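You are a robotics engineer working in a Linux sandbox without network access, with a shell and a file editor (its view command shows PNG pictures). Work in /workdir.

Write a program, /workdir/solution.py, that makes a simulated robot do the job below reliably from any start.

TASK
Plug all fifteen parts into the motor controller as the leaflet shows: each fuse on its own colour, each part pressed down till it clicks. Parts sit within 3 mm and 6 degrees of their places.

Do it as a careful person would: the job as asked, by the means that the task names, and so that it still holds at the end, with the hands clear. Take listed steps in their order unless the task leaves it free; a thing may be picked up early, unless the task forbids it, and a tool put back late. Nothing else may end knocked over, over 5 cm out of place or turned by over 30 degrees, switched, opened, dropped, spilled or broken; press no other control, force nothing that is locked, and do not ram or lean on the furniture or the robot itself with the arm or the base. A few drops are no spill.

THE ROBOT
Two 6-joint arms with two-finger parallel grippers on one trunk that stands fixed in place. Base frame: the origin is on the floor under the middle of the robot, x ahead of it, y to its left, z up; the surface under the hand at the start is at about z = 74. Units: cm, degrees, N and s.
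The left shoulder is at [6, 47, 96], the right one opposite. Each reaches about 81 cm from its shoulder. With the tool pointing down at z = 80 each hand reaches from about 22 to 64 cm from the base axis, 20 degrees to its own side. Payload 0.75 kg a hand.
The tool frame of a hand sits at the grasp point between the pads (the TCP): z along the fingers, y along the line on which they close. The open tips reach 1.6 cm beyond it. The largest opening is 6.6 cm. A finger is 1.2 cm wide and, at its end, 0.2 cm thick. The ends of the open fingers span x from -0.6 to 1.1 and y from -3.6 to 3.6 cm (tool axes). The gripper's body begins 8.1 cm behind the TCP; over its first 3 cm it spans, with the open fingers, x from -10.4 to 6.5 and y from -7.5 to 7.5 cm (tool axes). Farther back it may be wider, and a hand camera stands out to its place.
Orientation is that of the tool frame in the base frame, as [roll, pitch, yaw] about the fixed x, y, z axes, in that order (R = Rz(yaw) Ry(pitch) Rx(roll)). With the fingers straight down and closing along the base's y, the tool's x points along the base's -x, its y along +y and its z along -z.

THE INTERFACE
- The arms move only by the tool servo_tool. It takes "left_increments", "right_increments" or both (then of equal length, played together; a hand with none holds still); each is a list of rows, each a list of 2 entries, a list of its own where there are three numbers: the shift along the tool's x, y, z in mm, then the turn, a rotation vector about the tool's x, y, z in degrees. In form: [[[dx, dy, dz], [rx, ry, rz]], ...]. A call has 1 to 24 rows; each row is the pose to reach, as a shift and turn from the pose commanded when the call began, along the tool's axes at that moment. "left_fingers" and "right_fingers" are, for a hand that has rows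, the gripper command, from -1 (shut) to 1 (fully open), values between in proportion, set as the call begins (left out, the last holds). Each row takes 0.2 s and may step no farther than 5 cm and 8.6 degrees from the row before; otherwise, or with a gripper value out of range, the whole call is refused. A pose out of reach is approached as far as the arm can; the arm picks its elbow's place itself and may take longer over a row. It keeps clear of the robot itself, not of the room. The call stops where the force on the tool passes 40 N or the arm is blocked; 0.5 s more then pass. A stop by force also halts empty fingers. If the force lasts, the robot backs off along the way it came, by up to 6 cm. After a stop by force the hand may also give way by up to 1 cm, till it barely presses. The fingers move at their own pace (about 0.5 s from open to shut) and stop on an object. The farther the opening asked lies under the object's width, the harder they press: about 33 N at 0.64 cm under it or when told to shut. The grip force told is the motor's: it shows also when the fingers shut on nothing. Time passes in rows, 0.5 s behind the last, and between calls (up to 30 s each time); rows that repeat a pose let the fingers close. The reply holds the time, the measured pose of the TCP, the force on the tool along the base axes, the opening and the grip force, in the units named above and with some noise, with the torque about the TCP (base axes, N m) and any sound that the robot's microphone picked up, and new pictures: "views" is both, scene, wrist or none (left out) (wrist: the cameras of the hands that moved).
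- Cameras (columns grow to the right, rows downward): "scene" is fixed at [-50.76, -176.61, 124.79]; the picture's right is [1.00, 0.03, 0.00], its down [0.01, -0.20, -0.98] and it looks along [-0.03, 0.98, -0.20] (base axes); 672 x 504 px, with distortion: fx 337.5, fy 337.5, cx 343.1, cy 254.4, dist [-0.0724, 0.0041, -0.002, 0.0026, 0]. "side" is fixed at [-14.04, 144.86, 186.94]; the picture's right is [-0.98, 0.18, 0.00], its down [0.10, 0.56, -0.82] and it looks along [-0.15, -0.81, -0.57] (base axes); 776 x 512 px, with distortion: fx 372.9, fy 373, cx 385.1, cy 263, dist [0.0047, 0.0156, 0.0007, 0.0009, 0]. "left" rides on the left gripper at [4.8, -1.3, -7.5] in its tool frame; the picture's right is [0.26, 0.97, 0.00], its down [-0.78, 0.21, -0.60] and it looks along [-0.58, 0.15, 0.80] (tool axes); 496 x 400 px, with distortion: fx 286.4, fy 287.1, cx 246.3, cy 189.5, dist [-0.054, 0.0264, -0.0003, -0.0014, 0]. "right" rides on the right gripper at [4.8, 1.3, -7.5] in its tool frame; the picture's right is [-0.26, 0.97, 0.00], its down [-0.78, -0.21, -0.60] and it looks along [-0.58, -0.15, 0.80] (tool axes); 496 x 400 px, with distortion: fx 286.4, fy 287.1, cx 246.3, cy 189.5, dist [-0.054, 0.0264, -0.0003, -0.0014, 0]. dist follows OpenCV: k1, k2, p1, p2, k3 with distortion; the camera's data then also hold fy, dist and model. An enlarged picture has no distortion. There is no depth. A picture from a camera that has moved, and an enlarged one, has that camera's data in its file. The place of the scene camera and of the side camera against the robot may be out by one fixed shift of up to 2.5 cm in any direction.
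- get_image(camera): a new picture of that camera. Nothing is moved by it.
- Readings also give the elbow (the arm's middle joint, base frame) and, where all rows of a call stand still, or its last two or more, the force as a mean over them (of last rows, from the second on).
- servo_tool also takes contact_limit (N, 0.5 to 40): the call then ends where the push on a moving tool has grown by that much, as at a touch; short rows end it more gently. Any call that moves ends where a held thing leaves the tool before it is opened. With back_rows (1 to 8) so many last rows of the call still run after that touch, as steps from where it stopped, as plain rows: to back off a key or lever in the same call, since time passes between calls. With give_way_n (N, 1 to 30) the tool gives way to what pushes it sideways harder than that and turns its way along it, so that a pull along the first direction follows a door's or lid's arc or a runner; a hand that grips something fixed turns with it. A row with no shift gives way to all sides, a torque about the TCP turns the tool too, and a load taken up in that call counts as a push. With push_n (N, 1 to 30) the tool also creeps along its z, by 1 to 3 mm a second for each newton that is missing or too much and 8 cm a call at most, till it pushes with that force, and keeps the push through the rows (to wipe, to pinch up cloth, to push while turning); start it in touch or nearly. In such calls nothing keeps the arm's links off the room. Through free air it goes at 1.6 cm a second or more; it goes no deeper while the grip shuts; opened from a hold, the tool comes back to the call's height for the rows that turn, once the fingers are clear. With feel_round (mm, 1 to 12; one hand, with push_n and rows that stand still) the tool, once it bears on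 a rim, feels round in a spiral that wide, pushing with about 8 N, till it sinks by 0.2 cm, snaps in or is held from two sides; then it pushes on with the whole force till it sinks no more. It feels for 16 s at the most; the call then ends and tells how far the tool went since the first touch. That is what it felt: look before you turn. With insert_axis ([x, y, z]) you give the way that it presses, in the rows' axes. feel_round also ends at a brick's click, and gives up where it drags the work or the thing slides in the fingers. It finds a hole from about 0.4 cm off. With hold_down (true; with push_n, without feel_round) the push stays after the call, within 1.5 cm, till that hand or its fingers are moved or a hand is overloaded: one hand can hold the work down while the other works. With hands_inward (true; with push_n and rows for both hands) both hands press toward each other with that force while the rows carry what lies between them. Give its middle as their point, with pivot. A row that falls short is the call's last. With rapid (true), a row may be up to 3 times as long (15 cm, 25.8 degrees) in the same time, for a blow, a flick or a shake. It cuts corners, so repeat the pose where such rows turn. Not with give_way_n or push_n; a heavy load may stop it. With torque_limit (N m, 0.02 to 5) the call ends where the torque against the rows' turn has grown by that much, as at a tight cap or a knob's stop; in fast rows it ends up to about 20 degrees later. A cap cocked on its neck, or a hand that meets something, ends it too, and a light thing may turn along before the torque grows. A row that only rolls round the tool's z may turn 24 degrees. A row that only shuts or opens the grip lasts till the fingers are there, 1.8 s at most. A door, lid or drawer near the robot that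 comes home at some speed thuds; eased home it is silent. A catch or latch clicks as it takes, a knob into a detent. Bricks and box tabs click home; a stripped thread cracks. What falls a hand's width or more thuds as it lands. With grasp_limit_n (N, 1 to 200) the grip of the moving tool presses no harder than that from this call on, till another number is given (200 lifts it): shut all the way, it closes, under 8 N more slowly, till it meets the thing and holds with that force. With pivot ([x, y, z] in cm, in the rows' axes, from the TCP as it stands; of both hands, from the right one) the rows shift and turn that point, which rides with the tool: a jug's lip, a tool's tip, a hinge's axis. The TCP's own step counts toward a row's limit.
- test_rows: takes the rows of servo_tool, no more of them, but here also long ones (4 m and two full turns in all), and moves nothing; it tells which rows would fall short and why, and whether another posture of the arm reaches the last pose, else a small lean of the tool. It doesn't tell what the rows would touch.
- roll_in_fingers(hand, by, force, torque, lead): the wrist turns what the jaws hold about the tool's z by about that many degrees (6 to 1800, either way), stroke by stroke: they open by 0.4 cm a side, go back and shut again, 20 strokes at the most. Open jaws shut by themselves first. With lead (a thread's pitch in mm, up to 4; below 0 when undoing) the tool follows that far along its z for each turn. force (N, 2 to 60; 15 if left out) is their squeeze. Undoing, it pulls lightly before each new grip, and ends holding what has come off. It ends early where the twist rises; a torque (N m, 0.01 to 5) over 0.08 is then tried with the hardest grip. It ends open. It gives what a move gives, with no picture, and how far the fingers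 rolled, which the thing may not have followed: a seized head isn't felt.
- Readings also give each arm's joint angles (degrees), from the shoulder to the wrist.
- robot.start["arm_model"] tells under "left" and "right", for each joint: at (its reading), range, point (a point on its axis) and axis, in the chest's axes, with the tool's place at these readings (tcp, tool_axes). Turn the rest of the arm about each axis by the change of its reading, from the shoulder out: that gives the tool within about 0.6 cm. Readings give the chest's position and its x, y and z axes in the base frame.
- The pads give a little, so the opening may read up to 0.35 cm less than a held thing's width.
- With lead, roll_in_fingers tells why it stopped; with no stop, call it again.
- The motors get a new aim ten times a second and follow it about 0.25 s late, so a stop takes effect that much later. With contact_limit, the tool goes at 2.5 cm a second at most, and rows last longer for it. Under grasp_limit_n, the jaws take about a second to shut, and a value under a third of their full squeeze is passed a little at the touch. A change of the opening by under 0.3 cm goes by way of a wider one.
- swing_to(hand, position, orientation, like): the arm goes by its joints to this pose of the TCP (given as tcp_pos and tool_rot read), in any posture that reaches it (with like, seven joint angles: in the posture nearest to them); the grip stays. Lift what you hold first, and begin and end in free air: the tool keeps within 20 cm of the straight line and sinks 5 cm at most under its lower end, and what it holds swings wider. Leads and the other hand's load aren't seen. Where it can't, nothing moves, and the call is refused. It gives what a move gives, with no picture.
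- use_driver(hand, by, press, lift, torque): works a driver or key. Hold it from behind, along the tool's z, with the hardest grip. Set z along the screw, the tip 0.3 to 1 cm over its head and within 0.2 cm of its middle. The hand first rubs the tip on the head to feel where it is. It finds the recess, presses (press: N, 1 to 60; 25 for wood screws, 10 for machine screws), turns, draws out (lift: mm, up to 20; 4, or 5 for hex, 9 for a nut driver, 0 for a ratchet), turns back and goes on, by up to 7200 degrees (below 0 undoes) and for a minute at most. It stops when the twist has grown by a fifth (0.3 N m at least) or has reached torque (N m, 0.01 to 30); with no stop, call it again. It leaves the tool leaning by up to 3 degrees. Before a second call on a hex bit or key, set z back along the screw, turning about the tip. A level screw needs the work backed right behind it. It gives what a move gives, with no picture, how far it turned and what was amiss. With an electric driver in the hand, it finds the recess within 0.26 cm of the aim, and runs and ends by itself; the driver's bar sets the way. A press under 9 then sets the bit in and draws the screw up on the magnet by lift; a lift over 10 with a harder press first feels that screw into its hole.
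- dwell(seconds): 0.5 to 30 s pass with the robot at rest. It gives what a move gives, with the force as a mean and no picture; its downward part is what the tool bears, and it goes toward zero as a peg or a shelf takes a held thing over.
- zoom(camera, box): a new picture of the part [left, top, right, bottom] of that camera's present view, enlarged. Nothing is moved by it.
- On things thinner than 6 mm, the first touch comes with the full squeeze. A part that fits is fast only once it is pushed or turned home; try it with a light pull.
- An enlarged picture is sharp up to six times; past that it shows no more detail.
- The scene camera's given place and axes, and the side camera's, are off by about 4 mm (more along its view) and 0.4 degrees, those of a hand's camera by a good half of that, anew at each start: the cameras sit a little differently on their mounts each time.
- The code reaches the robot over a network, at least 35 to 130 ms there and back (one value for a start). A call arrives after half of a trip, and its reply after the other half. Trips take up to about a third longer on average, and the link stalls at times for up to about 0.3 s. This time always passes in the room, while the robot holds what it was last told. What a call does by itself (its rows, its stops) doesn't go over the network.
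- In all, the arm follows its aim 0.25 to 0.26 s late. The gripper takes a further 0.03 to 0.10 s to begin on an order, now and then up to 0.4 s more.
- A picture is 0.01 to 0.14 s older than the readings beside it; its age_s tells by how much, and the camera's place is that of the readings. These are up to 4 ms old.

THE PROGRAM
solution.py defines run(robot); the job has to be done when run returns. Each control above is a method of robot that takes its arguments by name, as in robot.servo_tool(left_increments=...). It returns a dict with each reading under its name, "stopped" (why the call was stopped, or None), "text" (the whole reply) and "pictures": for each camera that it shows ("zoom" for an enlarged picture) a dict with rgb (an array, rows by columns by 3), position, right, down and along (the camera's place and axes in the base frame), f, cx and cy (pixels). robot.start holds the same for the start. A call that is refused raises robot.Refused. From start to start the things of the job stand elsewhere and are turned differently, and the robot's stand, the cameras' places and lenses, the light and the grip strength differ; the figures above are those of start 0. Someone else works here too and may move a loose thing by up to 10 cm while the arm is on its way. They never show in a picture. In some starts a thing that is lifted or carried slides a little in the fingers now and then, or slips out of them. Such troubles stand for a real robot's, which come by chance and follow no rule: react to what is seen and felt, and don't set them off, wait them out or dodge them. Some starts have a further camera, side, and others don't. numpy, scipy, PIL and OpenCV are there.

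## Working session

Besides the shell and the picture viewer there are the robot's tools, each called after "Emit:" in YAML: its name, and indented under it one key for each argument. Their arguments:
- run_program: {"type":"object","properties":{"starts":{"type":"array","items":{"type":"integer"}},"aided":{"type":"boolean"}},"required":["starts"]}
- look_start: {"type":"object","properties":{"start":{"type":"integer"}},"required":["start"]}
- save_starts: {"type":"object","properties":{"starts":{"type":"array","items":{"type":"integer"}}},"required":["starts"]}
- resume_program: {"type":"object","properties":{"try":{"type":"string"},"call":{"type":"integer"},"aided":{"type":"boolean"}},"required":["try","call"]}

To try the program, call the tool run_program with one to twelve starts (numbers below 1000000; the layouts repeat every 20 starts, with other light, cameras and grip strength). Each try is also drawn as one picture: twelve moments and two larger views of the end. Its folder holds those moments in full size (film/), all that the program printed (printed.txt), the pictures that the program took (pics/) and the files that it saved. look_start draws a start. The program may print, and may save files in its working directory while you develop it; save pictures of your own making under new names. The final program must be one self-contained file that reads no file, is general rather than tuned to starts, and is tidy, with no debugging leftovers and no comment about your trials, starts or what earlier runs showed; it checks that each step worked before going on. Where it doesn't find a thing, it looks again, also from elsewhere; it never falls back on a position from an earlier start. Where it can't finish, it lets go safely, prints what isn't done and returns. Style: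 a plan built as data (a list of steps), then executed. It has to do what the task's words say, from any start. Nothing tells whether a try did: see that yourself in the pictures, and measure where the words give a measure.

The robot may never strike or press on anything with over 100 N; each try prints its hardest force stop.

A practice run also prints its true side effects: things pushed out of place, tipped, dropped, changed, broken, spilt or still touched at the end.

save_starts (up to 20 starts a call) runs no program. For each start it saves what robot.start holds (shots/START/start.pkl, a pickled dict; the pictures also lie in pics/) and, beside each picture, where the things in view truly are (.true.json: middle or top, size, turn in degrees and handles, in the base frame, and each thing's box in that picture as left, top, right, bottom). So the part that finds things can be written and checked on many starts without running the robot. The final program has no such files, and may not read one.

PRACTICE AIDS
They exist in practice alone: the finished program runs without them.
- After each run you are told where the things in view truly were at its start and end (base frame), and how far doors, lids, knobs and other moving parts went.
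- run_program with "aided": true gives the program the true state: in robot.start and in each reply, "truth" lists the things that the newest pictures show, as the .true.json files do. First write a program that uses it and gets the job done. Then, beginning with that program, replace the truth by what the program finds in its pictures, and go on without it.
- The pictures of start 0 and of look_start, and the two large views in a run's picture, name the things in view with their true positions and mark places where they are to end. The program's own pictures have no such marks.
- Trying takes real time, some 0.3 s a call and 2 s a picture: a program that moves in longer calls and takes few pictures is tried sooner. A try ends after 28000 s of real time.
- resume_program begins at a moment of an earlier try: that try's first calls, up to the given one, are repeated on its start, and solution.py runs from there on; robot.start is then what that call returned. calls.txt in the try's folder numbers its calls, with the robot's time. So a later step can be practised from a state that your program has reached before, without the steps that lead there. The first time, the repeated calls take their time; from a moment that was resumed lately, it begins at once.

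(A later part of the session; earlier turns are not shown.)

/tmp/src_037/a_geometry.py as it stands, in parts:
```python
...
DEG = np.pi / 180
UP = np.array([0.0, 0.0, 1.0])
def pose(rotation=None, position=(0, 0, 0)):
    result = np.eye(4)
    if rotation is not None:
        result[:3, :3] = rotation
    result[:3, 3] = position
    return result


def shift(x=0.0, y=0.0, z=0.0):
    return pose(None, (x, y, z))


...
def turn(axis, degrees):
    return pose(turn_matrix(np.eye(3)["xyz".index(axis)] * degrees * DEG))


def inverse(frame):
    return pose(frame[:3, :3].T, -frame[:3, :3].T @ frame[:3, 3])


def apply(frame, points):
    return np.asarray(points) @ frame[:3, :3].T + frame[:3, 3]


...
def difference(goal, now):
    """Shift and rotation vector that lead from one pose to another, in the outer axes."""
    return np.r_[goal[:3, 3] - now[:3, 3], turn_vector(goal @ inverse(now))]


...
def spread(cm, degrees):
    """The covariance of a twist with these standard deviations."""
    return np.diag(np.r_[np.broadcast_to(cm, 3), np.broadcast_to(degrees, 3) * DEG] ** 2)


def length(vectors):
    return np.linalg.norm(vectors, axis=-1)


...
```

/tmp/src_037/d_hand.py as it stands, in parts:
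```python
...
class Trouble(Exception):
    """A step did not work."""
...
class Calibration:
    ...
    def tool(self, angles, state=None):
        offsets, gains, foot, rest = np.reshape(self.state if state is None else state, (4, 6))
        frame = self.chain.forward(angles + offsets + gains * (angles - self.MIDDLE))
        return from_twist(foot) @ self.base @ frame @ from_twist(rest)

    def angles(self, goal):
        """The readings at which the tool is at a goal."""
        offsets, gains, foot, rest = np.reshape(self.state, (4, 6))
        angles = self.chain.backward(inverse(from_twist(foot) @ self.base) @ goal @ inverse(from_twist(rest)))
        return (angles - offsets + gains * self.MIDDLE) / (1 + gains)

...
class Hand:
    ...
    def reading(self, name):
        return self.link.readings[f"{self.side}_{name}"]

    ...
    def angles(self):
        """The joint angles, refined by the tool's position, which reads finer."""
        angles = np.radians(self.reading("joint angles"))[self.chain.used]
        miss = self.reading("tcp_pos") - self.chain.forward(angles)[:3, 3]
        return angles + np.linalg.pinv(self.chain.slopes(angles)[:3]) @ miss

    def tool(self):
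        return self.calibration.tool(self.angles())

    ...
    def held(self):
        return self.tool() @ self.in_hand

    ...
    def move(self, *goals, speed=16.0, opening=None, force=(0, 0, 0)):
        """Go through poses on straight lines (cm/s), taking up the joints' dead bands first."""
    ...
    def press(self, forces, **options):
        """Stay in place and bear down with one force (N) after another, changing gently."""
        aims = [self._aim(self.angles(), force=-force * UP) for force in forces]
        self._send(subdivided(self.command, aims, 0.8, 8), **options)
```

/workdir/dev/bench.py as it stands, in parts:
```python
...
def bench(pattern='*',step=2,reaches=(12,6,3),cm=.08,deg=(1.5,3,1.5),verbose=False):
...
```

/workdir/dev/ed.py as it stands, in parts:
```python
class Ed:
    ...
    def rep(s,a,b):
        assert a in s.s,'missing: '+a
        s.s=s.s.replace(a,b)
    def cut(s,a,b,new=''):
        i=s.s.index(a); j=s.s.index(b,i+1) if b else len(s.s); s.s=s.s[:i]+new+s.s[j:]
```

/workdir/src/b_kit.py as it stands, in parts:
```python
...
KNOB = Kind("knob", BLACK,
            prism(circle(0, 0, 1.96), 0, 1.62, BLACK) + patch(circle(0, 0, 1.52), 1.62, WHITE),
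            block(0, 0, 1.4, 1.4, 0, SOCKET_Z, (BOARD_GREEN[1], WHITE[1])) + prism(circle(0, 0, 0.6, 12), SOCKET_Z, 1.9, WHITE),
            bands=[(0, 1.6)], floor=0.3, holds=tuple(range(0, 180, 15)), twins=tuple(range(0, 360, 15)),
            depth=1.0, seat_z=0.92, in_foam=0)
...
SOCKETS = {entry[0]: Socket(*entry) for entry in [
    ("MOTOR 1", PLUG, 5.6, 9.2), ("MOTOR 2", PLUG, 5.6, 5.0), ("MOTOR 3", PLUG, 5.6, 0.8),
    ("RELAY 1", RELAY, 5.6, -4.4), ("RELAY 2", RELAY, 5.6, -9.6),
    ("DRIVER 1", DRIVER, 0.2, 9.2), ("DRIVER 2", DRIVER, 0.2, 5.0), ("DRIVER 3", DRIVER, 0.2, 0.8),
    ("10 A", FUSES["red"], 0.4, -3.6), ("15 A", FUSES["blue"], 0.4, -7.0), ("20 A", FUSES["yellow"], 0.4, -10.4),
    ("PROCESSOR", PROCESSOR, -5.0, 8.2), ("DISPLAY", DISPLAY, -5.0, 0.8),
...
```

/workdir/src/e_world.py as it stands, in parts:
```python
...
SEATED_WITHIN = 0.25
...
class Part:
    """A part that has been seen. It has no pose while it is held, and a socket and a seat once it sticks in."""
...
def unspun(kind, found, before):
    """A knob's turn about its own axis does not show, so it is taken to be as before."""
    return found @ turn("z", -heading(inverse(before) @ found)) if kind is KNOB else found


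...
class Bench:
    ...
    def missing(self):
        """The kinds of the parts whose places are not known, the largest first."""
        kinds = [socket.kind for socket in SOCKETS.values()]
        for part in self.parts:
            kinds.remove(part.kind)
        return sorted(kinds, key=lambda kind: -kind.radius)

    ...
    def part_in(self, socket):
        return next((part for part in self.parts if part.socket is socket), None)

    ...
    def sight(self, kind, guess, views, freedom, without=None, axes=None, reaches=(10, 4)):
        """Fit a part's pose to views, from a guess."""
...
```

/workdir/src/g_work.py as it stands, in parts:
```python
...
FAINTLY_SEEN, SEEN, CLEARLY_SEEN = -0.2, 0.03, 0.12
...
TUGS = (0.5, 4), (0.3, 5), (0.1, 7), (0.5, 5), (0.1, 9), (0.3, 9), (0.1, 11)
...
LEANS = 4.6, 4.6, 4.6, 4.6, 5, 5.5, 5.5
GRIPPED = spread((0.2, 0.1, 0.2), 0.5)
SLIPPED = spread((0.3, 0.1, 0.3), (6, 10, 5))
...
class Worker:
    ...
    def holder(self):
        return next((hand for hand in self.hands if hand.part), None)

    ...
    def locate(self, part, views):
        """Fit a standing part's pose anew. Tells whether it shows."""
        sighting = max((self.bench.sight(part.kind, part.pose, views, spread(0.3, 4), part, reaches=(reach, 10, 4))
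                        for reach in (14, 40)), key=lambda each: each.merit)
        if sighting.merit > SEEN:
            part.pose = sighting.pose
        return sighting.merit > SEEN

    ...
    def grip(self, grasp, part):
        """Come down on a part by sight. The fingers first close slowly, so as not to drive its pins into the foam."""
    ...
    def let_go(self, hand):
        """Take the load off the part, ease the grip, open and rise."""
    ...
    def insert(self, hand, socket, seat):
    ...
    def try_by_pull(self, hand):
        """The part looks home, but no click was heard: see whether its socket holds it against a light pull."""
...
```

```bash
cd /workdir && sed -n 134,275p runs/038_start41/out.txt | grep -v "  reg " | cut -c1-210 | awk 'NR<62 || /find|==|While|move|press/'
```

```text
55 == MOTOR 1 t 76 l -30 35 [-11.   0.] -> seat [0. 0. 0.] c4
56   move r [-11.9  -26.02   9.99] miss [ 0.1  -0.02 -0.01 -0.11 -0.03 -0.26] F [10.1, 5.7, -2.9] op 3.68 0.0
57   move l [-11.     0.14   4.04] miss [-0.03 -0.02 -0.01 -0.04  0.08  0.17] F [0.1, -1.6, 3.9] op 4.0 0.1
58   sight terminal plug 0.76 0.6 110 at [-10.78  -0.    -1.36  -0.52  -0.57  -1.5 ] by [ 0.05 -0.06 -0.    0.07 -0.03 -1.65]
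59   move l [-10.99   0.02   2.36] miss [-0.07 -0.08  0.01  0.07 -0.16 -0.07] F [-1.0, -0.9, 4.6] op 4.0 0.1
60   sight terminal plug 0.78 0.9 162 at [-10.79  -0.02  -1.36  -0.37  -0.46  -0.39] by [-0.01 -0.01 -0.    0.14  0.11  1.11]
61   move l [-10.83   0.     1.69] miss [ 0.1  -0.07  0.14 -0.07  0.   -0.13] F [-4.3, 8.2, 3.9] op 4.0 0.0
62   press l 1.5 {'opening': 0, 'grasp_limit_n': 4} went [-0.02  0.06 -0.03  0.1   0.15  0.13] F [3.3, -5.2, -0.4] op 2.37 5.4
63   press l 1.5 {'opening': 0, 'grasp_limit_n': 200} went [-0.03  0.07 -0.05  0.24  0.1  -0.04] F [0.8, -0.6, -0.2] op 2.29 21.4
64   move l [-10.72  -0.1    2.86] miss [ 0.16 -0.22  0.75 -0.53 -0.57 -0.17] F [5.8, -10.3, -8.4] op 2.29 21.0 held [-10.56  -0.21  -0.1   -0.9   -1.03  -0.57]
65   move l [5.56 9.55 5.18] miss [ 0.07  0.29 -0.04  0.18  0.1   0.22] F [1.7, -0.1, 4.0] op 2.29 20.8 held [5.67 9.5  2.22 0.18 0.1  0.22]
66   move r [ 0.2  -7.28  9.73] miss [-0.15  0.27 -0.05  0.08  0.06  0.35] F [-18.3, -12.3, 0.0] op 6.58 0.0
69   sight terminal plug 0.76 1.4 316 at [ 5.55  9.61  2.12  0.94 -0.31 -1.18] by [-0.03  0.06 -0.01  0.74  0.13 -1.19]
69   sight terminal plug 0.75 1.4 314 at [ 5.56  9.6   2.12  0.75 -0.24 -2.  ] by [-0.03  0.05 -0.02  0.55  0.2  -2.01]
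69  > seen mm [-2.4  3.3 12.6] rot [ 0.9 -0.3 -1.2] slip [ 0.5  0.3 -0.2  0.2  0.5  1.3]
70   move l [5.55 9.32 4.54] miss [ 0.16  0.01  0.15  0.06 -0.27  0.1 ] F [-13.8, 10.2, 3.9] op 2.29 20.8 held [ 5.64  9.28  1.56  0.06 -0.27  0.1 ]
72   sight terminal plug 0.67 1.5 320 at [ 5.6   9.29  1.6   0.67 -0.19  0.57] by [-0.02  0.02  0.    0.63  0.1   0.44]
72   sight terminal plug 0.67 1.5 319 at [ 5.59  9.29  1.6   0.81 -0.19  0.82] by [-0.03  0.02  0.    0.77  0.09  0.69]
72  > seen mm [-0.5  0.8  7.4] rot [ 0.7 -0.2  0.6] slip [ 0.2  0.  -0.2 -0.7  0.4 -0.1]
73   move l [5.44 9.28 3.81] miss [-0.05 -0.01  0.08  0.23  0.31 -0.07] F [-7.6, 5.1, 6.8] op 2.29 20.7 held [ 5.48  9.23  0.84  0.23  0.31 -0.07]
74   slide l [0. 0. 0.] went [ 0.   -0.02 -0.08 -0.02 -0.02 -0.02] F [-11.3, 8.8, 7.5] op 2.29 21.0
76   sight terminal plug 0.66 1.4 297 at [ 5.58  9.2   0.77 -0.95 -0.91  0.15] by [ 0.06 -0.04 -0.02 -1.25 -1.32  0.31]
76   sight terminal plug 0.65 1.5 300 at [ 5.59  9.19  0.77 -1.18 -1.47  0.28] by [ 0.08 -0.05 -0.02 -1.47 -1.87  0.43]
76  > seen mm [-0.2 -0.1 -0.9] rot [-1.  -0.9  0.2] slip [-0.5 -0.1  0.6  0.2 -1.8 -0.5]
76  entered True mm [-0.2 -0.1 -0.9] rot [-1.  -0.9  0.2]
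77   press l 10 {} went [-0.01  0.01 -0.05  0.24  0.04 -0.24] F [7.6, -7.2, 5.0] op 2.29 20.8 held [ 5.56  9.22  0.71 -0.71 -0.88 -0.08]
79   sight terminal plug 0.64 1.5 297 at [ 5.58  9.19  0.72 -1.31 -1.46  0.69] by [ 0.01 -0.02  0.   -0.61 -0.62  0.7 ]
79   sight terminal plug 0.64 1.5 296 at [ 5.57  9.19  0.73 -1.18 -1.45  1.69] by [-0.   -0.02  0.01 -0.48 -0.61  1.71]
79  > seen mm [-0.1 -0.2 -1.4] rot [-1.3 -1.5  0.7] slip [-0.2 -0.1  0.1 -0.2 -0.9 -0.7]
80   press l 17 {} went [-0.05  0.08 -0.23  0.28  0.36 -0.06] F [2.6, -1.0, 6.4] op 2.29 21.2 held [ 5.51  9.28  0.49 -1.03 -1.1   0.63]
82   sight terminal plug 0.60 1.7 305 at [ 5.57  9.22  0.51 -2.15 -2.55  1.28] by [ 0.04 -0.04  0.02 -1.14 -1.41  0.66]
82   sight terminal plug 0.60 1.7 301 at [ 5.57  9.21  0.51 -2.24 -2.85  1.4 ] by [ 0.05 -0.05  0.02 -1.23 -1.7   0.79]
82  > seen mm [-0.4  0.  -3.5] rot [-2.1 -2.6  1.3] slip [-0.6 -0.1  0.2 -0.1 -1.8 -0.7]
   # 83 servo_tool t 109.8 | heard: snap
83   press l 21 {} went [-0.12  0.06 -0.44  0.37  0.59 -0.17] F [7.8, -6.4, 8.7] op 2.29 19.9 held [ 5.42  9.29  0.07 -1.78 -1.97  1.11]
84   press l 24 {} went [-0.33  0.14 -1.07  0.99  0.87 -0.58] F [11.5, -9.3, 1.5] op 2.34 20.4 held [ 5.04  9.48 -1.01 -0.79 -1.1   0.52]
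86   sight terminal plug 0.05 4.0 247 at [ 5.05  9.38 -0.85 -0.03 -1.06  0.26] by [-0.03 -0.09  0.14  0.71 -0.19 -0.19]
86   sight terminal plug 0.05 4.2 235 at [ 5.02  9.68 -1.16  9.09  2.71 -2.99] by [-0.05  0.2  -0.17  9.84  3.6  -3.4 ]
86   sight terminal plug 0.30 2.8 362 at [ 5.19  9.23  0.04 -0.78 11.23 -5.58] by [ 0.12 -0.24  1.03 -0.05 12.06 -6.12]
86   sight terminal plug 0.31 2.8 375 at [ 5.2   9.23  0.04 -0.76 11.27 -5.21] by [ 0.37 -0.38  1.01 -5.49  3.73 -5.13]
86   sight terminal plug 0.20 2.7 371 at [  5.71   8.89  -0.02 -11.58  -5.    -1.4 ] by [ 0.39 -0.44  0.93 -5.57  4.31 -2.58]
86   sight terminal plug 0.27 2.2 346 at [  5.55   8.79   0.09 -10.59   0.49  -9.2 ] by [ 0.56 -0.54  1.07 -4.88 -1.83 -5.8 ]
86   sight terminal plug 0.30 2.8 366 at [ 5.21  9.24  0.04 -0.2  10.88 -4.75] by [ 0.05 -0.38  1.02 -4.81 14.95 -8.47]
86   sight terminal plug 0.10 3.6 317 at [ 5.46  8.85 -0.88 -7.52  1.   -0.82] by [  0.91  -0.93   0.   -18.08 -17.01   0.08]
86   sight terminal plug 0.12 3.5 354 at [  6.18   8.63  -0.05 -18.97 -17.82   6.92] by [ 0.59 -0.54  0.8  -7.96  2.45  4.83]
86   sight terminal plug 0.30 2.8 370 at [ 5.2   9.24  0.04 -0.38 11.13 -5.43] by [ 0.51 -0.26  0.99 -0.46 -1.51 -0.91]
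86   sight terminal plug 0.31 2.8 361 at [ 5.23  9.22  0.04 -0.37 10.53 -2.37] by [  0.37  -0.57   0.99 -11.78   4.49  -6.64]
86   sight terminal plug 0.22 2.4 334 at [  5.78   8.63  -0.03 -16.03  -4.69 -11.62] by [ 0.53 -0.49  0.9  -2.35  1.83 -9.05]
86   sight terminal plug 0.20 2.7 350 at [  5.64   8.81   0.03 -11.24  -1.57   4.87] by [  0.18  -0.68   0.96 -11.11  12.86  -0.56]
86   sight terminal plug 0.27 3.9 247 at [ 4.76  9.19  0.21 -1.43 28.05 -5.37] by [  0.55  -0.79   0.87 -20.77  -3.12  -0.53]
86   sight terminal plug 0.14 3.7 345 at [  6.29   8.78   0.11 -15.8  -31.32  -0.26] by [ 0.37 -0.2   0.74  4.39  2.21  0.09]
While trying to plug a terminal plug into MOTOR 1: the terminal plug sits wrongly in the fingers
87   press l 1 {} went [-0.03  0.   -0.01  0.14  0.16 -0.11] F [1.3, -1.1, -1.9] op 2.34 20.8 held [ 5.03  9.48 -1.   -0.6  -0.71  0.35]
88   press l 1 {'grasp_limit_n': 1} went [-0.01  0.02  0.02  0.17  0.13 -0.06] F [-6.7, 5.9, -1.8] op 2.38 2.7 held [ 5.01  9.52 -0.98 -0.43 -0.59  0.29]
89   press l 1 {'opening': 3.98} went [ 0.03  0.02 -0.    0.13 -0.13 -0.08] F [4.4, -1.8, 0.0] op 3.98 0.1
90   move l [5.12 9.52 4.64] miss [ 0.11 -0.05  0.15  0.02 -0.04  0.02] F [5.8, -4.3, -8.2] op 3.98 0.0
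91   move l [5.13 9.44 6.97] miss [ 0.01 -0.08  0.14 -0.03  0.06 -0.27] F [3.7, -3.8, -8.3] op 3.98 0.1
93   press r -2 {'opening': 7.58} went [-0.01  0.    0.01 -0.01  0.01  0.01] F [3.9, 2.8, -0.9] op 6.58 0.0
94   move r [ 0.35 -7.27  9.82] miss [ 0.12  0.05  0.15 -0.08 -0.01  0.01] F [-18.9, -12.0, 0.1] op 6.58 0.1
96   move r [-11.93 -25.96  10.1 ] miss [ 0.07  0.04  0.1  -0.14  0.22  0.01] F [10.5, 5.7, -3.5] op 6.58 0.0
97   move l [-16.49  12.18  20.24] miss [-0.11 -0.14 -0.03 -0.09  0.07 -0.33] F [11.0, -11.1, -1.0] op 6.59 0.2
99   move l [-8.83 10.7  17.42] miss [ 0.08  0.11 -0.01  0.13 -0.08 -0.16] F [-14.1, 13.6, -3.2] op 6.59 0.1
102   move l [-4.21 19.3  12.21] miss [ 0.01  0.06 -0.19  0.23  0.14  0.15] F [15.8, -10.3, -2.8] op 6.59 0.0
105   move l [-9.   10.51 16.71] miss [-0.1  -0.09 -0.08 -0.16  0.17 -0.23] F [-13.5, 13.5, -2.2] op 6.59 0.0
107   move l [-4.11 19.37 11.64] miss [ 0.11  0.13 -0.13  0.04  0.03  0.16] F [15.5, -9.1, -2.3] op 6.59 0.1
108  find terminal plug {'anyhow': True} 0.81 [ 5.61  9.24  0.23 -0.61 -4.41  0.24]
109   move l [-9.65 10.53 17.51] miss [-0.15 -0.15 -0.14  0.17  0.1  -0.37] F [-12.2, 11.8, -2.4] op 6.59 0.1
112   move l [-3.63 19.05 13.58] miss [ 0.11  0.08 -0.03  0.04  0.03  0.43] F [16.9, -10.4, -1.8] op 6.59 0.0
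114  find terminal plug {'anyhow': True} 0.68 [  5.65   9.22   0.23  -7.07   1.61 179.78]
114 == MOTOR 1 t 145 l 150 35 [6. 9.] -> seat [  0.   0. 180.] c5
115   move l [5.31 9.53 5.62] miss [ 0.01  0.19 -0.01  0.43  0.07 -0.1 ] F [0.8, -1.1, 3.9] op 3.9 0.0
117   move l [5.3  9.22 4.03] miss [ 0.05 -0.13  0.12  0.14 -0.29  0.01] F [-13.6, 9.9, 4.9] op 3.9 0.0
119   move l [5.37 9.24 3.08] miss [-0.01 -0.08  0.03  0.06 -0.   -0.41] F [-12.1, 8.4, 3.7] op 3.9 0.0
120   press l 1.5 {'opening': 0, 'grasp_limit_n': 4} went [-0.05  0.03 -0.05 -0.03  0.22  0.14] F [-0.6, 0.5, -0.3] op 2.37 5.1
121   press l 1.5 {'opening': 0, 'grasp_limit_n': 200} went [-0.    0.03  0.01  0.13  0.18  0.03] F [-5.4, 3.8, 0.1] op 2.29 20.3
122   move l [5.19 9.35 3.  ] miss [-0.13  0.05 -0.54  0.42  0.55 -0.1 ] F [15.1, -12.4, -14.6] op 2.29 20.5 held [  5.52   9.21   0.12  -5.68   1.07 178.28]
123   move l [5.15 9.36 3.02] miss [-0.04  0.02 -0.28  0.15  0.09 -0.2 ] F [21.9, -16.6, -15.7] op 2.29 20.5 held [  5.48   9.24   0.14  -5.53   0.84 178.08]
124   move l [5.18 9.34 3.13] miss [ 0.03 -0.02  0.01  0.06  0.05 -0.1 ] F [10.6, -8.2, -14.1] op 2.29 20.7 held [  5.5    9.22   0.25  -5.44   0.75 177.98]
125   move l [5.12 9.37 3.14] miss [-0.06  0.03 -0.49  0.08  0.26 -0.18] F [14.6, -11.3, -15.5] op 2.29 20.7 held [  5.43   9.25   0.26  -5.03   0.64 177.81]
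126   move l [5.12 9.34 3.24] miss [-0.   -0.03  0.    0.11  0.03 -0.21] F [14.3, -11.1, -18.3] op 2.29 20.5 held [  5.43   9.22   0.36  -4.97   0.47 177.6 ]
127   move l [5.2  9.32 3.37] miss [ 0.08 -0.02 -0.17 -0.16 -0.08 -0.19] F [10.3, -9.2, -18.8] op 2.29 21.2 held [  5.51   9.19   0.49  -5.09   0.72 177.41]
128   move l [5.32 9.17 3.66] miss [ 0.13 -0.15  0.19 -0.12 -0.27 -0.1 ] F [12.2, -8.2, -17.6] op 2.29 21.1 held [  5.65   9.04   0.78  -5.51   0.9  177.3 ]
129   press l -2 {} went [-0.01  0.01  0.12  0.06 -0.07  0.08] F [-1.8, 0.5, -2.4] op 2.29 20.7 held [  5.65   9.05   0.9   -5.62   0.8  177.38]
130   press l -2 {'grasp_limit_n': 1} went [ 0.01  0.05  0.01  0.15 -0.06  0.03] F [3.0, -1.8, -4.0] op 2.38 2.4 held [  5.66   9.1    0.9   -5.7    0.57 177.41]
131   press l -2 {'opening': 3.98} went [ 0.12 -0.01  0.1  -0.09 -0.37  0.02] F [2.8, -1.8, -3.5] op 3.98 0.1
132   move l [5.5  9.1  6.53] miss [ 0.06 -0.11  0.15  0.06 -0.08 -0.27] F [4.2, -3.1, -8.4] op 3.98 0.1
While trying to plug a terminal plug into MOTOR 1: the terminal plug is stuck
133   press l -2 {'opening': 4.98} went [ 0.07 -0.04  0.21 -0.21 -0.3   0.02] F [4.8, -3.4, -2.7] op 4.99 0.0
134   move l [5.64 9.06 7.16] miss [ 0.07 -0.    0.25 -0.02 -0.07  0.06] F [6.2, -5.6, -6.9] op 4.99 0.0
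136   press r -2 {'opening': 7.58} went [-0.05 -0.05 -0.02 -0.11  0.17 -0.01] F [-1.2, -0.9, -3.8] op 6.58 0.0
```

```bash
cd /workdir && for r in runs/03[78]_start*; do echo $r $(grep -E "== MOTOR" $r/out.txt | sed -E 's/^[0-9]+ == MOTOR ([0-9]) t [0-9]+ /M\1:/; s/\[[^]]*\]//g; s/ +/ /g' | tr '\n' '|'); done; python3 dev/stats.py '03[78]' MOTOR | cut -c1-200 | head -70
```

```text
runs/037_start29 M1:r 0 30 -> mat c11|M1:l 0 40 -> seat c3|M2:r 0 25 -> mat c18|M2:l 0 50 -> seat c11|M3:r 30 50 -> seat c14|
runs/037_start30 M1:r 0 30 -> mat c11|M1:l 0 40 -> seat c3|M2:r 0 25 -> mat c18|M2:l 0 50 -> seat c11|M3:r 30 50 -> seat c14|
runs/037_start31 M1:r 0 30 -> mat c11|M1:l 0 40 -> seat c3|M2:r 0 25 -> mat c17|M2:l 0 50 -> seat c9|M3:r 30 50 -> seat c14|
runs/037_start32 M1:r 0 30 -> mat c11|M1:l 0 40 -> seat c3|M2:r 0 25 -> mat c17|M2:l 0 50 -> seat c9|M3:r 30 50 -> seat c14|
runs/037_start33 M1:r 0 30 -> mat c11|M1:l 0 40 -> seat c2|M2:r 0 25 -> mat c17|M2:l 0 50 -> seat c9|M3:r 0 25 -> mat c17|M3:r 30 45 -> seat c9|
runs/037_start34 M1:r 0 30 -> mat c10|M1:l 0 40 -> seat c2|M2:r 0 25 -> mat c16|M2:l 0 50 -> seat c8|M3:r 0 25 -> mat c17|M3:r 30 45 -> seat c9|
runs/037_start35 M1:r 0 30 -> mat c11|M1:l 0 40 -> seat c2|M2:r 0 25 -> mat c16|M2:l 0 50 -> seat c9|M3:r 30 50 -> seat c14|
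runs/037_start36 M1:r 0 30 -> mat c11|M1:l 0 40 -> seat c3|M2:r 0 25 -> mat c18|M2:l 0 50 -> seat c10|M3:r 0 25 -> mat c18|M3:r 30 45 -> seat c10|
runs/038_start37 M1:r 0 30 -> mat c12|M1:l -30 35 -> seat c4|M2:r 0 25 -> mat c20|M2:l 0 55 -> seat c13|M2:l 0 0 held -> mat c22|M2:l 0 55 -> seat c12|M3:r 0 25 -> mat c18|M3:r 30 45 -> seat c10|
runs/038_start38 M1:r 0 30 -> mat c12|M1:l 0 40 -> seat c4|M2:r 0 25 -> mat c19|M2:l 0 50 -> seat c12|M3:r 30 50 -> seat c14|
runs/038_start39 M1:r 0 30 -> mat c10|M1:l 0 40 -> seat c2|M2:r 0 25 -> mat c16|M2:l 0 50 -> seat c8|M3:r 30 50 -> seat c14|
runs/038_start40 M1:r 0 30 -> mat c11|M1:l 0 40 -> seat c3|M2:r 0 25 -> mat c19|M2:l 0 50 -> seat c11|M3:r 30 50 -> seat c14|
runs/038_start41 M1:r 0 30 -> mat c13|M1:l -30 35 -> seat c4|M1:l 150 35 -> seat c5|M1:l 150 35 -> seat c5|M1:l -30 40 -> seat c6|
runs/038_start42 M1:r 0 30 -> mat c10|M1:l 0 40 -> seat c2|M2:r 0 25 -> mat c16|M2:l 0 50 -> seat c8|M3:r 30 50 -> seat c14|
runs/038_start43 M1:r 0 30 -> mat c10|M1:l 0 40 -> seat c2|M2:r 0 25 -> mat c16|M2:l 0 50 -> seat c8|M3:r 0 25 -> mat c18|M3:r 30 45 -> seat c10|
runs/038_start44 M1:r 0 35 -> mat c11|M1:l 0 40 -> seat c2|M2:r 0 25 -> mat c16|M2:l 0 50 -> seat c8|M3:r 30 50 -> seat c14|
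MOTOR 1 37/29 l0/40 c3 + 0.5 4 | 37/30 l0/40 c3 + 1.1 1 | 37/31 l0/40 c3 + 0.3 1 | 37/32 l0/40 c3 + 0.4 1 | 37/33 l0/40 c2 + 1.0 1 | 37/34 l0/40 c2 + 0.6 2 | 37/35 l0/40 c2 + 0.8 1 | 37/36 l0/40 c3 + 
MOTOR 2 37/29 l0/50 c11 + 0.1 0 | 37/30 l0/50 c11 + 0.2 0 | 37/31 l0/50 c9 + 0.6 2 | 37/32 l0/50 c9 + 0.5 1 | 37/33 l0/50 c9 + 0.8 3 | 37/34 l0/50 c8 + 0.6 1 | 37/35 l0/50 c9 + 0.3 1 | 37/36 l0/50 c10
MOTOR 3 37/29 r30/50 c14 + 1.3 4 | 37/30 r30/50 c14 + 1.1 3 | 37/31 r30/50 c14 + 0.7 3 | 37/32 r30/50 c14 + 1.4 3 | 37/33 r30/45 c9 + 0.6 2 | 37/34 r30/45 c9 -+ 0.4 1 | 37/35 r30/50 c14 + 0.4 1 | 37/3
RELAY 1 17 slip 0.2/0.7 turn 0.3/1.1 37/30:[ turned in the fingers] 38/43:[ay is not where it was]
RELAY 2 16 slip 0.1/0.6 turn 0.3/1.0 37/32:[ay is not where it was] 37/35:-+
DRIVER 1 15 slip 0.4/1.1 turn 1.4/2.0 
DRIVER 2 15 slip 0.4/0.9 turn 1.0/2.0 
DRIVER 3 17 slip 0.3/0.6 turn 0.7/1.3 37/31:[id not take the driver] 38/39:[id not take the driver] 38/44:-+
10 A 15 slip 0.3/1.2 turn 0.8/4.7 37/29:-+ 38/42:-+
15 A 16 slip 0.8/8.3 turn 1.8/9.8 37/29:-+ 38/40:-+ 38/43:-+![ turned in the fingers] 38/43:+!
20 A 18 slip 0.5/16.2 turn 1.1/37.5 37/33:+[sits right in 20 A yet] 38/43:+![and cannot reach there] 38/43:[se is not where it was] 38/43:[wrongly in the fingers] 38/43:[wrongly in the fingers]
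PROCESSOR 14 slip 0.6/5.7 turn 1.1/5.5 37/30:-+ 37/35:-+
DISPLAY 14 slip 0.3/4.6 turn 0.6/9.0 37/34:+!
SPEED 14 slip 0.4/1.1 turn 1.3/2.2 
TORQUE 14 slip 0.3/1.3 turn 0.7/7.0 37/31:+[e the kit where it was]
```

```bash
cd /workdir && cp -r src /tmp/src_038 && cat > /tmp/p1.py <<'EOF'
import sys
sys.path.insert(0,'/workdir/dev')
from ed import Ed
with Ed('d') as e:
    e.rep('''    def strain(self, tool):''','''    def within_reach(self, tool):
        """A pose, or the like of it with the joints brought into their ranges."""
        low, high = (self.chain.range + [DEG, -DEG]).T
        return self.calibration.tool(np.clip(self.calibration.angles(tool), low, high))

    def strain(self, tool):''')
    e.rep('''        self.part = self.in_hand = self.band = None
''','''        self.part = self.in_hand = self.band = self.last_seen = None
''')
    e.s += '''
    def squeeze(self):
        """Close slowly, so as not to drive pins into the foam, and then hard. Tells whether the grip is firm.

        On a thin part, the full force needs a short run-up.
        """
        for _ in range(3):
            self.press([1.5] * 3, opening=0, grasp_limit_n=4)
            if self.reading("grip_force") > 1:
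                break
        for run_up in (self.reading("opening") < THIN, False, True):
            if run_up:
                self.press([1.5] * 2, opening=self.reading("opening") + 0.4, grasp_limit_n=200)
            self.press([1.5] * 3, opening=0, grasp_limit_n=200)
            if self.reading("grip_force") > FIRM_GRIP:
                return True
        return False
'''
    e.rep('FULL_OPENING = 6.6\n','FULL_OPENING, THIN, FIRM_GRIP = 6.6, 0.6, 15\n')
with Ed('e') as e:
    e.rep('''    clicked: bool = False

    def sits(self, degrees):
        way = difference(self.seat, self.pose)
        return length(way[:3]) < SEATED_WITHIN and length(way[3:]) < degrees * DEG
''','''    clicked: bool = False
    settlings: int = 0

    def sits(self):
        """Whether the part looks home. A lean that stays after setting it upright is more likely an error of sight."""
        way = difference(self.seat, self.pose)
        return length(way[:3]) < SEATED_WITHIN and length(way[3:]) < (UPRIGHT_WITHIN + min(self.settlings, 3)) * DEG
''')
    e.rep('SEATED_WITHIN = 0.25\n','SEATED_WITHIN, UPRIGHT_WITHIN = 0.25, 5\n')
    e.rep('''    def forget(self, part):''','''    def add_stray(self, kind, found):
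        """Note a part that had to be sought. It may turn out to stick in a socket."""
        part = Part(kind, found, strayed=True)
        for socket in SOCKETS.values():
            if socket.kind is kind and not self.part_in(socket):
                seats = [socket.seat @ turn("z", twin) for twin in kind.twins]
                seat = min(seats, key=lambda each: length(difference(found, each)))
                way = difference(found, seat)
                if length(way[:2]) < 0.3 and way[2] < kind.depth - 0.3 and length(way[3:]) < 15 * DEG:
                    part.socket, part.seat = socket, seat
        self.parts.append(part)

    def forget(self, part):''')
with Ed('f') as e:
    e.rep('''        unusual = 3 * (self.kind is not KNOB) * abs(np.sin(self.yaw * DEG)) + 3 * self.kind.bands.index(self.band)
''','''        unusual = 3 * (self.kind is not KNOB and self.yaw % 180 != 0) + 3 * self.kind.bands.index(self.band)
''')
with Ed('g') as e:
    e.cut('LEANS = ','GRIPPED =')
    e.cut('SLIPS = ','\n\nclass Worker','''SLIP_TURNS = ((0, 0), (0, 10), (0, -10), (7, 0), (-7, 0), (0, 22), (0, -22),
              (8, 12), (-8, 12), (8, -12), (-8, -12), (0, 38), (0, -38))
''')
    e.rep('''                    self.bench.parts.append(Part(kind, sighting.pose, strayed=True))
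                    return
''','''                    return self.bench.add_stray(kind, sighting.pose)
''')
    e.cut('    def locate(','        if sighting.merit > SEEN:','''    def locate(self, part, views):
        """Fit a standing part's pose anew. Tells whether it shows."""
        guesses = [(part.pose, 14), (part.pose, 40)] + [(part.seat, 6)] * bool(part.socket)
        sighting = max((self.bench.sight(part.kind, guess, views, spread(0.3, 4), part, reaches=(reach, 10, 4))
                        for guess, reach in guesses), key=lambda each: each.merit)
''')
    e.cut('''        axes = hand.tool()[:3, :3]
        pivot''','''        if best.edges < 0.4:''','''        axes = hand.tool()[:3, :3]
        best = self.bench.sight(kind, hand.held(), views, GRIPPED, axes=axes, reaches=(12, 6, 3))
        for guess, reaches in slips(hand):
            sighting = self.bench.sight(kind, guess, views, SLIPPED, axes=axes, reaches=reaches)
            if sighting.merit > best.merit + 0.03:
                best = sighting
            if best.edges > 0.57:
                break
''')
    e.rep('''        hand.in_hand = inverse(hand.tool()) @ unspun(kind, best.pose, before)
''','''        hand.last_seen = unspun(kind, best.pose, before)
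        hand.in_hand = inverse(hand.tool()) @ hand.last_seen
''')
    e.rep('''class Worker:''','''def slips(hand):
    """Where a held part may be, the likeliest first, and how far to search from there.

    It may have slid a little, stayed put while the fingers slid along it, or turned between them.
    """
    for guess in (hand.held(), hand.last_seen, hand.part.seat):
        if guess is not None and length(difference(guess, hand.held())[:3]) < 1.5:
            yield guess, (12, 6, 3)
    pivot = pose(hand.tool()[:3, :3], apply(hand.held(), hand.part.kind.middle))
    for roll, lean in SLIP_TURNS:
        yield pivot @ turn("x", roll) @ turn("y", lean) @ inverse(pivot) @ hand.held(), (50, 12, 6, 3)


class Worker:''')
    e.rep('''        """Come down on a part by sight. The fingers first close slowly, so as not to drive its pins into the foam."""''','''        """Come down on a part by sight, and take hold of it."""''')
    e.cut('''        for limit, squeeze in ((4, 1), (200, 15)):''','''            self.bench.forget(part)
            raise Trouble(f"the fingers did not''','''        if not hand.squeeze() or abs(hand.reading("opening") - grasp.width) > 0.35:
''')
    e.rep('''        hand.part, hand.in_hand, part.pose = part, shift(y=-(across.min() + across.max()) / 2) @ in_hand, None
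        hand.band, self.tries_with_grasp = grasp.band, 0
''','''        hand.in_hand = shift(y=-(across.min() + across.max()) / 2) @ in_hand
        hand.part, hand.band, hand.last_seen = part, grasp.band, part.pose
        part.pose, self.tries_with_grasp = None, 0
''')
    e.rep('''        for lead, force in TUGS:
            hand.move(shift(z=lead) @ hand.tool(), speed=3 * lead, force=force * UP)
            if hand.tool()[2, 3] > goal:
                return
        self.let_go(hand)
''','''        with suppress(Trouble):
            for lead, force in TUGS:
                hand.move(hand.within_reach(shift(z=lead) @ hand.tool()), speed=3 * lead, force=force * UP)
                if hand.tool()[2, 3] > goal:
                    return
        self.let_go(hand)
        self.bench.forget(part)
''')
    e.rep('''        kind, goal = hand.part.kind, hand.tool()[2, 3] + height
''','''        part, goal = hand.part, hand.tool()[2, 3] + height
''')
    e.rep('''raise Trouble(f"the {kind.name} is stuck")''','''raise Trouble(f"the {part.kind.name} did not come up")''')
    e.rep('not part.sits(LEANS[0])','not part.sits()')
    e.rep('''                hand.press([min(force + 3, 26)] * 2 + [10])''','''                hand.press([min(force, 21)] * 2 + [10])''')
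    e.rep('''            if part.socket and times_down > 1 and force > 25:
                return self.try_by_pull(hand)
''','''            if times_down > 1 and force > 25:
                break
        if part.socket and way[2] < 0.2:
            self.try_by_pull(hand)
''')
    e.rep('''        hand = grasp.hand
        self.grip(grasp, part)
''','''        hand = grasp.hand
        self.grip(grasp, part)
        part.settlings += 1
''')
    e.rep('''        for kind in self.bench.missing():
            self.search(kind)
        part = max(''','''        part = max(''')
    e.rep('''        for lean in LEANS:
            hand, part = self.holder(), self.bench.part_in(socket)
            if part:
                if part.clicked and part.sits(lean):''','''        for _ in range(7):
            self.search_for_missing()
            hand, part = self.holder(), self.bench.part_in(socket)
            if part:
                if part.clicked and part.sits():''')
    e.rep('''        for kind in self.bench.missing():
            self.search(kind)

    def search(self, kind):''','''        self.search_for_missing()

    def search_for_missing(self):
        for kind in self.bench.missing():
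            self.search(kind)

    def search(self, kind):''')
with Ed('a') as e:
    e.rep('from copy import','from contextlib import suppress\nfrom copy import')
EOF
python3 /tmp/p1.py && dev/mk.sh && cat dev/lib.py dev/cached.py dev/t_sights.py dev/t_grasp.py dev/mkresume.py dev/r1.py dev/e12.py
```

```text
import glob,sys,pickle,time,os
for _f in sorted(glob.glob('/workdir/src/*.py')): exec(compile(open(_f).read(),_f,'exec'))
sys.path.insert(0,'/workdir/dev')
from mont import mont
from plot import plot
from scipy.optimize import least_squares
from PIL import Image
np.set_printoptions(precision=2,suppress=True,linewidth=200)
def tw(t): return np.r_[t[:3],np.asarray(t[3:])/DEG]
NOM=[(PROCESSOR,49,-24.25),(DISPLAY,63,24.5),(DRIVER,56,26.9),(DRIVER,56,21.6),(DRIVER,56,16.3),(PLUG,63,-17.3),(PLUG,63,-22.6),(PLUG,63,-27.9),(RELAY,49,25),(RELAY,49,17.5),(FUSES['red'],56,-22.6),(FUSES['blue'],56,-27.9),(FUSES['yellow'],56,-17.3),(KNOB,63,17),(KNOB,49,-17.3)]
def rundir(run): return glob.glob(f'/workdir/runs/{run}')[0] if '_start' in run else glob.glob('/workdir/runs/%s_start%s'%tuple(run.split('/')))[0]
class LazyPic(dict):
    def __missing__(s,k): return np.array(Image.open(s['file']).convert('RGB'))
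def loadlog(run):
    d=rundir(run); L,N=pickle.load(open(d+'/log.pkl','rb'))
    files=sorted(glob.glob(d+'/pics/*_zoom.png'),key=lambda f:int(os.path.basename(f).split('_')[0])); Z=[r for n,k,r in L if n=='zoom']
    for r,f in zip(Z,files[len(files)-len(Z):] if len(files)>len(Z) else files): r['pictures']['zoom']=LazyPic(r['pictures']['zoom'],file=f)
    return L,N
class Replay:
    class Refused(Exception): pass
    def __init__(s,L): s.L=L; s.start=L[0][2]; s.link=Link(s)
    def seek(s,i):
        s.i=i; s.link.readings=dict([r for n,k,r in s.L[:i+1] if 'left_tcp_pos' in r][-1])
    def zoom(s,**k): return s.L[s.i][2]
    def zooms(s,side=None): return [i for i,(n,k,r) in enumerate(s.L) if n=='zoom' and side in (None,k['camera'])]
def overlay(view,items,movers=None,scale=1,rot=True,spacing=3,text=None,gamma=0.8):
    d=Drawing(view,items); im=cv2.resize((255*(np.clip(view.smooth,0,255)/255)**gamma).astype(np.uint8),None,fx=scale,fy=scale,interpolation=cv2.INTER_CUBIC)
    for i in (range(len(items)) if movers is None else movers):
        for u in view.project(d.edge_points(i,spacing)[0]):
            u=np.round((u+.5)*scale-.5).astype(int); im[u[1]:u[1]+1+(scale>2),u[0]:u[0]+1+(scale>2)]=(0,255,255) if i else (255,255,0)
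    im=np.ascontiguousarray(im[::-1,::-1]) if rot else im
    if text: cv2.putText(im,text,(4,16),0,.55,(0,0,0),3); cv2.putText(im,text,(4,16),0,.55,(255,255,0),1)
    return im
def nominal(run='012/5'):
    R=Replay(loadlog(run)[0]); hands=[Hand(R.link,s) for s in ('left','right')]; b=Bench(hands)
    for h in hands: h.calibration=Calibration(h.chain,shift(55,-.5,76.42))
    b.parts=[Part(k,shift(x-55,y+.5,PAD_Z-k.in_foam)) for k,x,y in NOM]
    return b
class Player:
    """gives back the logged replies in order"""
    class Refused(Exception): pass
    class End(BaseException): pass
    def __init__(s,L,upto=None): s.L=L; s.start=L[0][2]; s.i=0; s.upto=upto or len(L)-1
    def __getattr__(s,name):
        def call(**k):
            s.i+=1
            if s.i>s.upto: raise Player.End('end')
            n,k0,r=s.L[s.i]
            if n!=name or k.get('camera')!=k0.get('camera') or ('left_increments' in k)!=('left_increments' in k0): raise Player.End(f'diverged at {s.i}: {name} vs {n}')
            return r
        return call
def replay(run,exp,upto=None,hooks={},out='/tmp/replay.txt',src=None):
    """run exp (file) against a logged run. src: the solution.py of that time (default: present src)"""
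    import builtins
    G={'__name__':'builtins'}
    if src: exec(compile(open(src).read(),src,'exec'),G)
    else:
        for f in sorted(glob.glob('/workdir/src/*.py'))+['/workdir/dev/harness.py']+([exp] if exp else []): exec(compile(open(f).read(),f,'exec'),G)
    G['OUT'][0]=out; open(out,'w'); G['HOOK'].update({k:(lambda *a,_f=f,**kw:_f(G,*a,**kw)) for k,f in hooks.items()})
    try: G['experiment'](G['Spy'](Player(loadlog(run)[0],upto)))
    except Player.End as e: builtins.print(run,e)
    except Exception as e: builtins.print(run,repr(e)[:200])
    return G
FIT=[]; _align=align
def align(*a,**k): FIT[:]=[_align(*a,**k)]; return FIT[-1]
def views_of(run,verbose=True,upto=None,parts=False):
    """register all views of a run anew, with the exact landmarks only"""
    L,_=loadlog(run); R=Replay(L); hands=[Hand(R.link,s) for s in ('left','right')]; b=Bench(hands); out=[]; ok=set()
    if parts: b.parts=nominal().parts
    for i in R.zooms():
        if upto and i>upto: break
        R.seek(i); h=hands[L[i][1]['camera']=='right']; v=h.picture()
        if h.side not in ok:
            find_mount(h,v)
            if first_calibration(h,v): ok.add(h.side)
            else: continue
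        t=h.tool(); r=b.register(h,v); f=FIT[-1]
        if verbose: print(run,i,h.side[0],'%.2f'%f.score,f.points,tw(difference(h.tool(),t)))
        out.append((i,h.side,v,f.score))
    return out,b
def obj(cls,d): o=cls.__new__(cls); o.__dict__.update(d); return o
def loadviews(f='/workdir/dev/views.pkl',keep=lambda r,i,s,sc:True):
    out=[]
    for r,i,s,d,sc in pickle.load(open(f,'rb')):
        if keep(r,i,s,sc): v=obj(View,d); v.smooth=v.smooth.astype(np.float32); v.foreground=[(obj(Shape,a),f) for a,f in v.foreground]; out.append((r,i,s,v,sc))
    return out
exec(open('/workdir/dev/ba.py').read())
def triple(view,items,size=230,text=None):
    d=Drawing(view,items); sc=max(1,round(size/view.width)); R=lambda a:cv2.resize(np.ascontiguousarray(a[::-1,::-1]).astype(np.uint8),(size,size),interpolation=cv2.INTER_NEAREST)
    return [cv2.resize(overlay(view,items,[0],sc,text=text),(size,size)),R(np.nan_to_num(d.colours[d.face])),R(np.repeat(np.nan_to_num(d.misfit())[...,None]*21,3,2))]
exec(open('/workdir/dev/drops.py').read())
import multiprocessing as mp
from collections import defaultdict
LOGS={}
def cached(pat='037'):
    D=[x for f in sorted(glob.glob('/tmp/cache_%s*.pkl'%pat)) for x in pickle.load(open(f,'rb'))]
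    for x in D:
        if x['run'] not in LOGS: LOGS[x['run']]=loadlog(x['run'])[0]
        x['L']=LOGS[x['run']]; x['name']=x['run'][-2:]+':%d'%x['call']; x['K']=KINDS.get(x.get('kind'))
    return D
def best_sights(D):
    B={}
    for x in D:
        if x['what']=='sight' and x['who'][0]!='find':
            k=x['name'],x['kind'],tuple((x['guess'][:2,3]/3).round()) if x['who'][0].startswith('look') else 0
            if k not in B or x['edges']-x['misfit']/12>B[k]['edges']-B[k]['misfit']/12: B[k]=x
    return list(B.values())
def resight(x):
    b,vs=scene(x,'views'); return b.sight(x['K'],x['guess'],vs,x['freedom'],None,x['axes'],x['reaches'])
def show(x,p=None,size=200):
    b,vs=scene(x,'views'); p=x['pose'] if p is None else p; ims=[]
    for v in vs:
        c=v.around(apply(p,x['K'].middle),x['K'].radius+.5)
        if c: ims+=triple(c,[(x['K'].shape,p)]+b.items()+c.foreground,size,x['name'])
    return ims
def rereg(x):
    b,(v,)=scene(x,'views'); v.camera=x['tool']@x['mount']; own=x['side']=='right'; fore=list(x['views'][0]['fore']); fore[own]=(fore[own][0],x['tool'])
    items=b.items()+[i for o,t in fore for i in ((fingertips(o),t),(knuckles(o),t))]
    f=align([(v,items)],[0] if x['board'] else [1],x['tool'],x['freedom'],(x['reach'],12,4)); v.camera=inverse(f.motion)@v.camera
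    return f,v,items
exec(open('/workdir/dev/cached.py').read())
D=cached(); B=best_sights(D); B=[x for i,x in enumerate(B) if x['who'][0]!='inspect' or i%3==0 or x['edges']<.52]
def one(i): s=resight(B[i]); return s.pose,s.edges,s.misfit
with mp.Pool(2) as p: R=p.map(one,range(len(B)))
G=defaultdict(list)
for x,(p,e,m) in zip(B,R):
    k=x['who'][0]; G[k,x['kind']].append((e if k=='inspect' else e-m/12,x['name'],length(difference(p,x['pose'])[:3])))
for k in sorted({k for k,_ in G}):
    print(k,' | '.join('%s %.2f/%.2f@%s'%(kind[:4],np.median([a[0] for a in g]),*min(g)[:2]) for (kk,kind),g in sorted(G.items()) if kk==k),'moved',np.percentile([a[2]*10 for (kk,_),g in G.items() if kk==k for a in g],[50,95,99]))
exec(open('/workdir/dev/drops.py').read())
import multiprocessing as mp,re
F=pickle.load(open('/tmp/found_close.pkl','rb')); CASES=[(n['name'],n['K'],F[n['name']][0]) for n in samples() if n['name'] not in('25.3','27.11','27.13')]
for run in ('25','26','27','28'):
    seen=set()
    for l in open('/workdir/runs/036_start%s/out.txt'%run):
        if ' find ' in l and '[' in l: last=l
        if 'no way to take' in l and l not in seen:
            seen.add(l); v=np.array([float(x) for x in re.findall(r'-?\d+\.?\d*',last.split('[')[1])]); CASES.append(('x'+run,KINDS[l.strip().split('take the ')[1]],from_twist(v*[1,1,1,DEG,DEG,DEG])))
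B=nominal(); P=list(B.parts)
def setup(i):
    name,K,p=CASES[i]; socks=list(SOCKETS.values()); s=[s for s in socks if s.kind is K]; s=s[i%len(s)]; parts=[copy(q) for q in P]
    for t in socks[:socks.index(s)+1]:
        q=max((q for q in parts if q.kind is t.kind and not q.socket),key=lambda q:q.pose[1,3]); q.socket,q.pose=t,t.seat
    q.socket,q.pose,q.strayed=None,p,True; B.parts=[r for r in parts if r is q or length(r.middle()-q.middle())>(r.kind.radius+K.radius)*.75]; return q,s
def one(i):
    q,s=setup(i); t=time.process_time(); 
    for lw in (ROOMY,TIGHT,CRAMPED):
        m=next_move(B,q,grasps_at(B.hands,q.kind,q.pose,lw),s)
        if m.grasp: break
    return m.cost,time.process_time()-t,m.grasp and (m.grasp.hand.side[0],m.grasp.yaw,m.grasp.tilt)
if sys.argv[0].endswith('t_grasp.py'):
    with mp.Pool(2) as p: R=p.map(one,range(len(CASES)),1)
    for i,((name,K,p),(c,t,g)) in enumerate(zip(CASES,R)):
        if c>100:
            q,s=setup(i); o=grasps_at(B.hands,K,p,CRAMPED); f=[g for _,g in o if g.fit(B,[p],False)]
            print(i,name,K.name,apply(p,K.middle).round(1),'up',p[2,:3],'cost %.0f'%c,g,'options',len(o),'fit',len(f),'clear',[sum(g.clear(B,q,p,Leeway(.7,sl)) for g in f).item() if f else 0 for sl in (.25,.35,.5)])
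    print(sum(c<100 for c,_,_ in R),'of',len(R),'cpu max %.1f'%max(r[1] for r in R))
# usage: mkresume.py run/start call exp.py  -> solution.py: present src, with the state that the run had after that call. exp.py defines go(w)
exec(open('/workdir/dev/lib.py').read())
import base64,zlib
run,upto=sys.argv[1],int(sys.argv[2]); cache='/tmp/state_%s_%d.pkl'%(run.replace('/','_'),upto)
if not os.path.exists(cache):
    G={'__name__':'builtins'}; src=rundir(run)+'/solution.py'; exec(compile(open(src).read(),src,'exec'),G); G['OUT'][0]=None; keep=[]
    G['wrap'](G['Worker'],'__init__',lambda r,b,w,*a:keep.append(w)); L=loadlog(run)[0]
    try: G['experiment'](Player(L,upto))
    except Player.End as e: print(e)
    w=keep[0]; b=w.bench; cal=lambda c:{k:v for k,v in vars(c).items() if k!='chain'}; lm=lambda l:'BOARD' if l is G['BOARD'] else 'TRAY'
    start=dict(L[0][2]); start['pictures']={k:dict(v,rgb=np.zeros(v['rgb'].shape,np.uint8)) for k,v in start['pictures'].items() if k in('left','right')}
    S=dict(start=start,readings={k:v for k,v in w.link.readings.items() if k!='pictures'},tray=b.tray,landmark=lm(b.landmark),cals={(h.side,lm(l)):cal(c) for (h,l),c in b.calibrations.items()},
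       parts=[dict(vars(p),kind=p.kind.name,socket=p.socket and p.socket.name) for p in b.parts],
       hands=[dict(mount=h.mount,command=h.command,in_hand=h.in_hand,band=getattr(h,'band',None),part=b.parts.index(h.part) if h.part else None) for h in w.hands])
    open(cache,'wb').write(zlib.compress(pickle.dumps(S)))
blob=base64.b64encode(open(cache,'rb').read()).decode()
open('/tmp/resume_part.py','w').write('''
import base64,zlib
def restored(robot):
    S=pickle.loads(zlib.decompress(base64.b64decode(%r))); now=robot.start; robot.start=S['start']; LOG[0]=('start',{},S['start']); w=Worker(robot); b=w.bench
    w.link.readings=dict(S['readings']); w.link.readings.update(now); kinds={s.kind.name:s.kind for s in SOCKETS.values()}
    b.tray=S['tray']; b.parts=[Part(**dict({k:v for k,v in p.items() if k in Part.__dataclass_fields__},kind=kinds[p['kind']],socket=SOCKETS.get(p['socket']))) for p in S['parts']]
    for p,o in zip(b.parts,S['parts']):
        if p.socket and 'seat' not in o: p.seat,p.clicked=p.socket.seat,True
    for h,s in zip(w.hands,S['hands']):
        vars(h).update(s); h.part=None if s['part'] is None else b.parts[s['part']]
        if h.part and not h.band: h.band=h.part.kind.bands[0]
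        for l in ('BOARD','TRAY'):
            if (h.side,l) in S['cals']: c=b.calibrations[h,globals()[l]]=Calibration(h.chain,np.eye(4)); vars(c).update(S['cals'][h.side,l])
    b.go_by(globals()[S['landmark']]); LAST['place']=np.eye(4); return w
def rest(w,names):
    for s in [s for n in names for s in PLAN if s.arguments==(n,)]+[LAST_STEP]: builtins.print(s.what,attempt(w,s))
def experiment(robot): go(restored(robot))
'''%blob)
os.system('/workdir/dev/mk.sh /tmp/resume_part.py '+sys.argv[3])
def go(w):
    w.tries_with_grasp=2
    rest(w,['10 A','15 A'])
# recovery after deliberate drops
def experiment(robot):
    rng=np.random.default_rng(int(abs(robot.start['left_wrist_force'][0])*100+robot.start['left_tcp_pos'][2]*100))
    w=Worker(robot); b=w.bench; arm=[False]; inner=Worker.bring
    def bring(w,h,place):
        if arm[0]:
            arm[0]=False; b.go_by(BOARD); w.stand_aside(w.other(h)); goal=shift(z=1.4)@place@inverse(h.in_hand); share=rng.uniform(0,1.3)
            if share<1: goal=between(w.lifted(h,h.tool()),w.lifted(h,goal),share)
            w.travel(h,goal); h.press([0]*3,opening=h.reading('opening')+1.0); h.move(shift(z=1.5)@h.tool()); h.press([0]*3,opening=0); print('While testing: DROP %.1f #%d'%(share,N()))
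        inner(w,h,place)
    Worker.bring=bring
    for s in PLAN[:4]: attempt(w,s)
    steps=PLAN[4:19]; groups=[steps[0:3],steps[3:5],steps[5:8],steps[8:11],steps[11:13],steps[13:15]]
    for g in groups:
        s=g[rng.integers(len(g))]; arm[0]=True; ok=attempt(w,s); builtins.print(s.what,ok)
        if not ok:
            lost=SOCKETS.pop(s.arguments[0])
            try:
                w.recover(); w.troubled=False; w.holder() and w.lay_down(w.holder())
            except Trouble: pass
            c=[p for p in b.parts if p.kind is lost.kind]
            if len(c)>sum(k.kind is lost.kind for k in SOCKETS.values()): b.parts.remove(max(c,key=lambda p:p.strayed))
    attempt(w,LAST_STEP)
```

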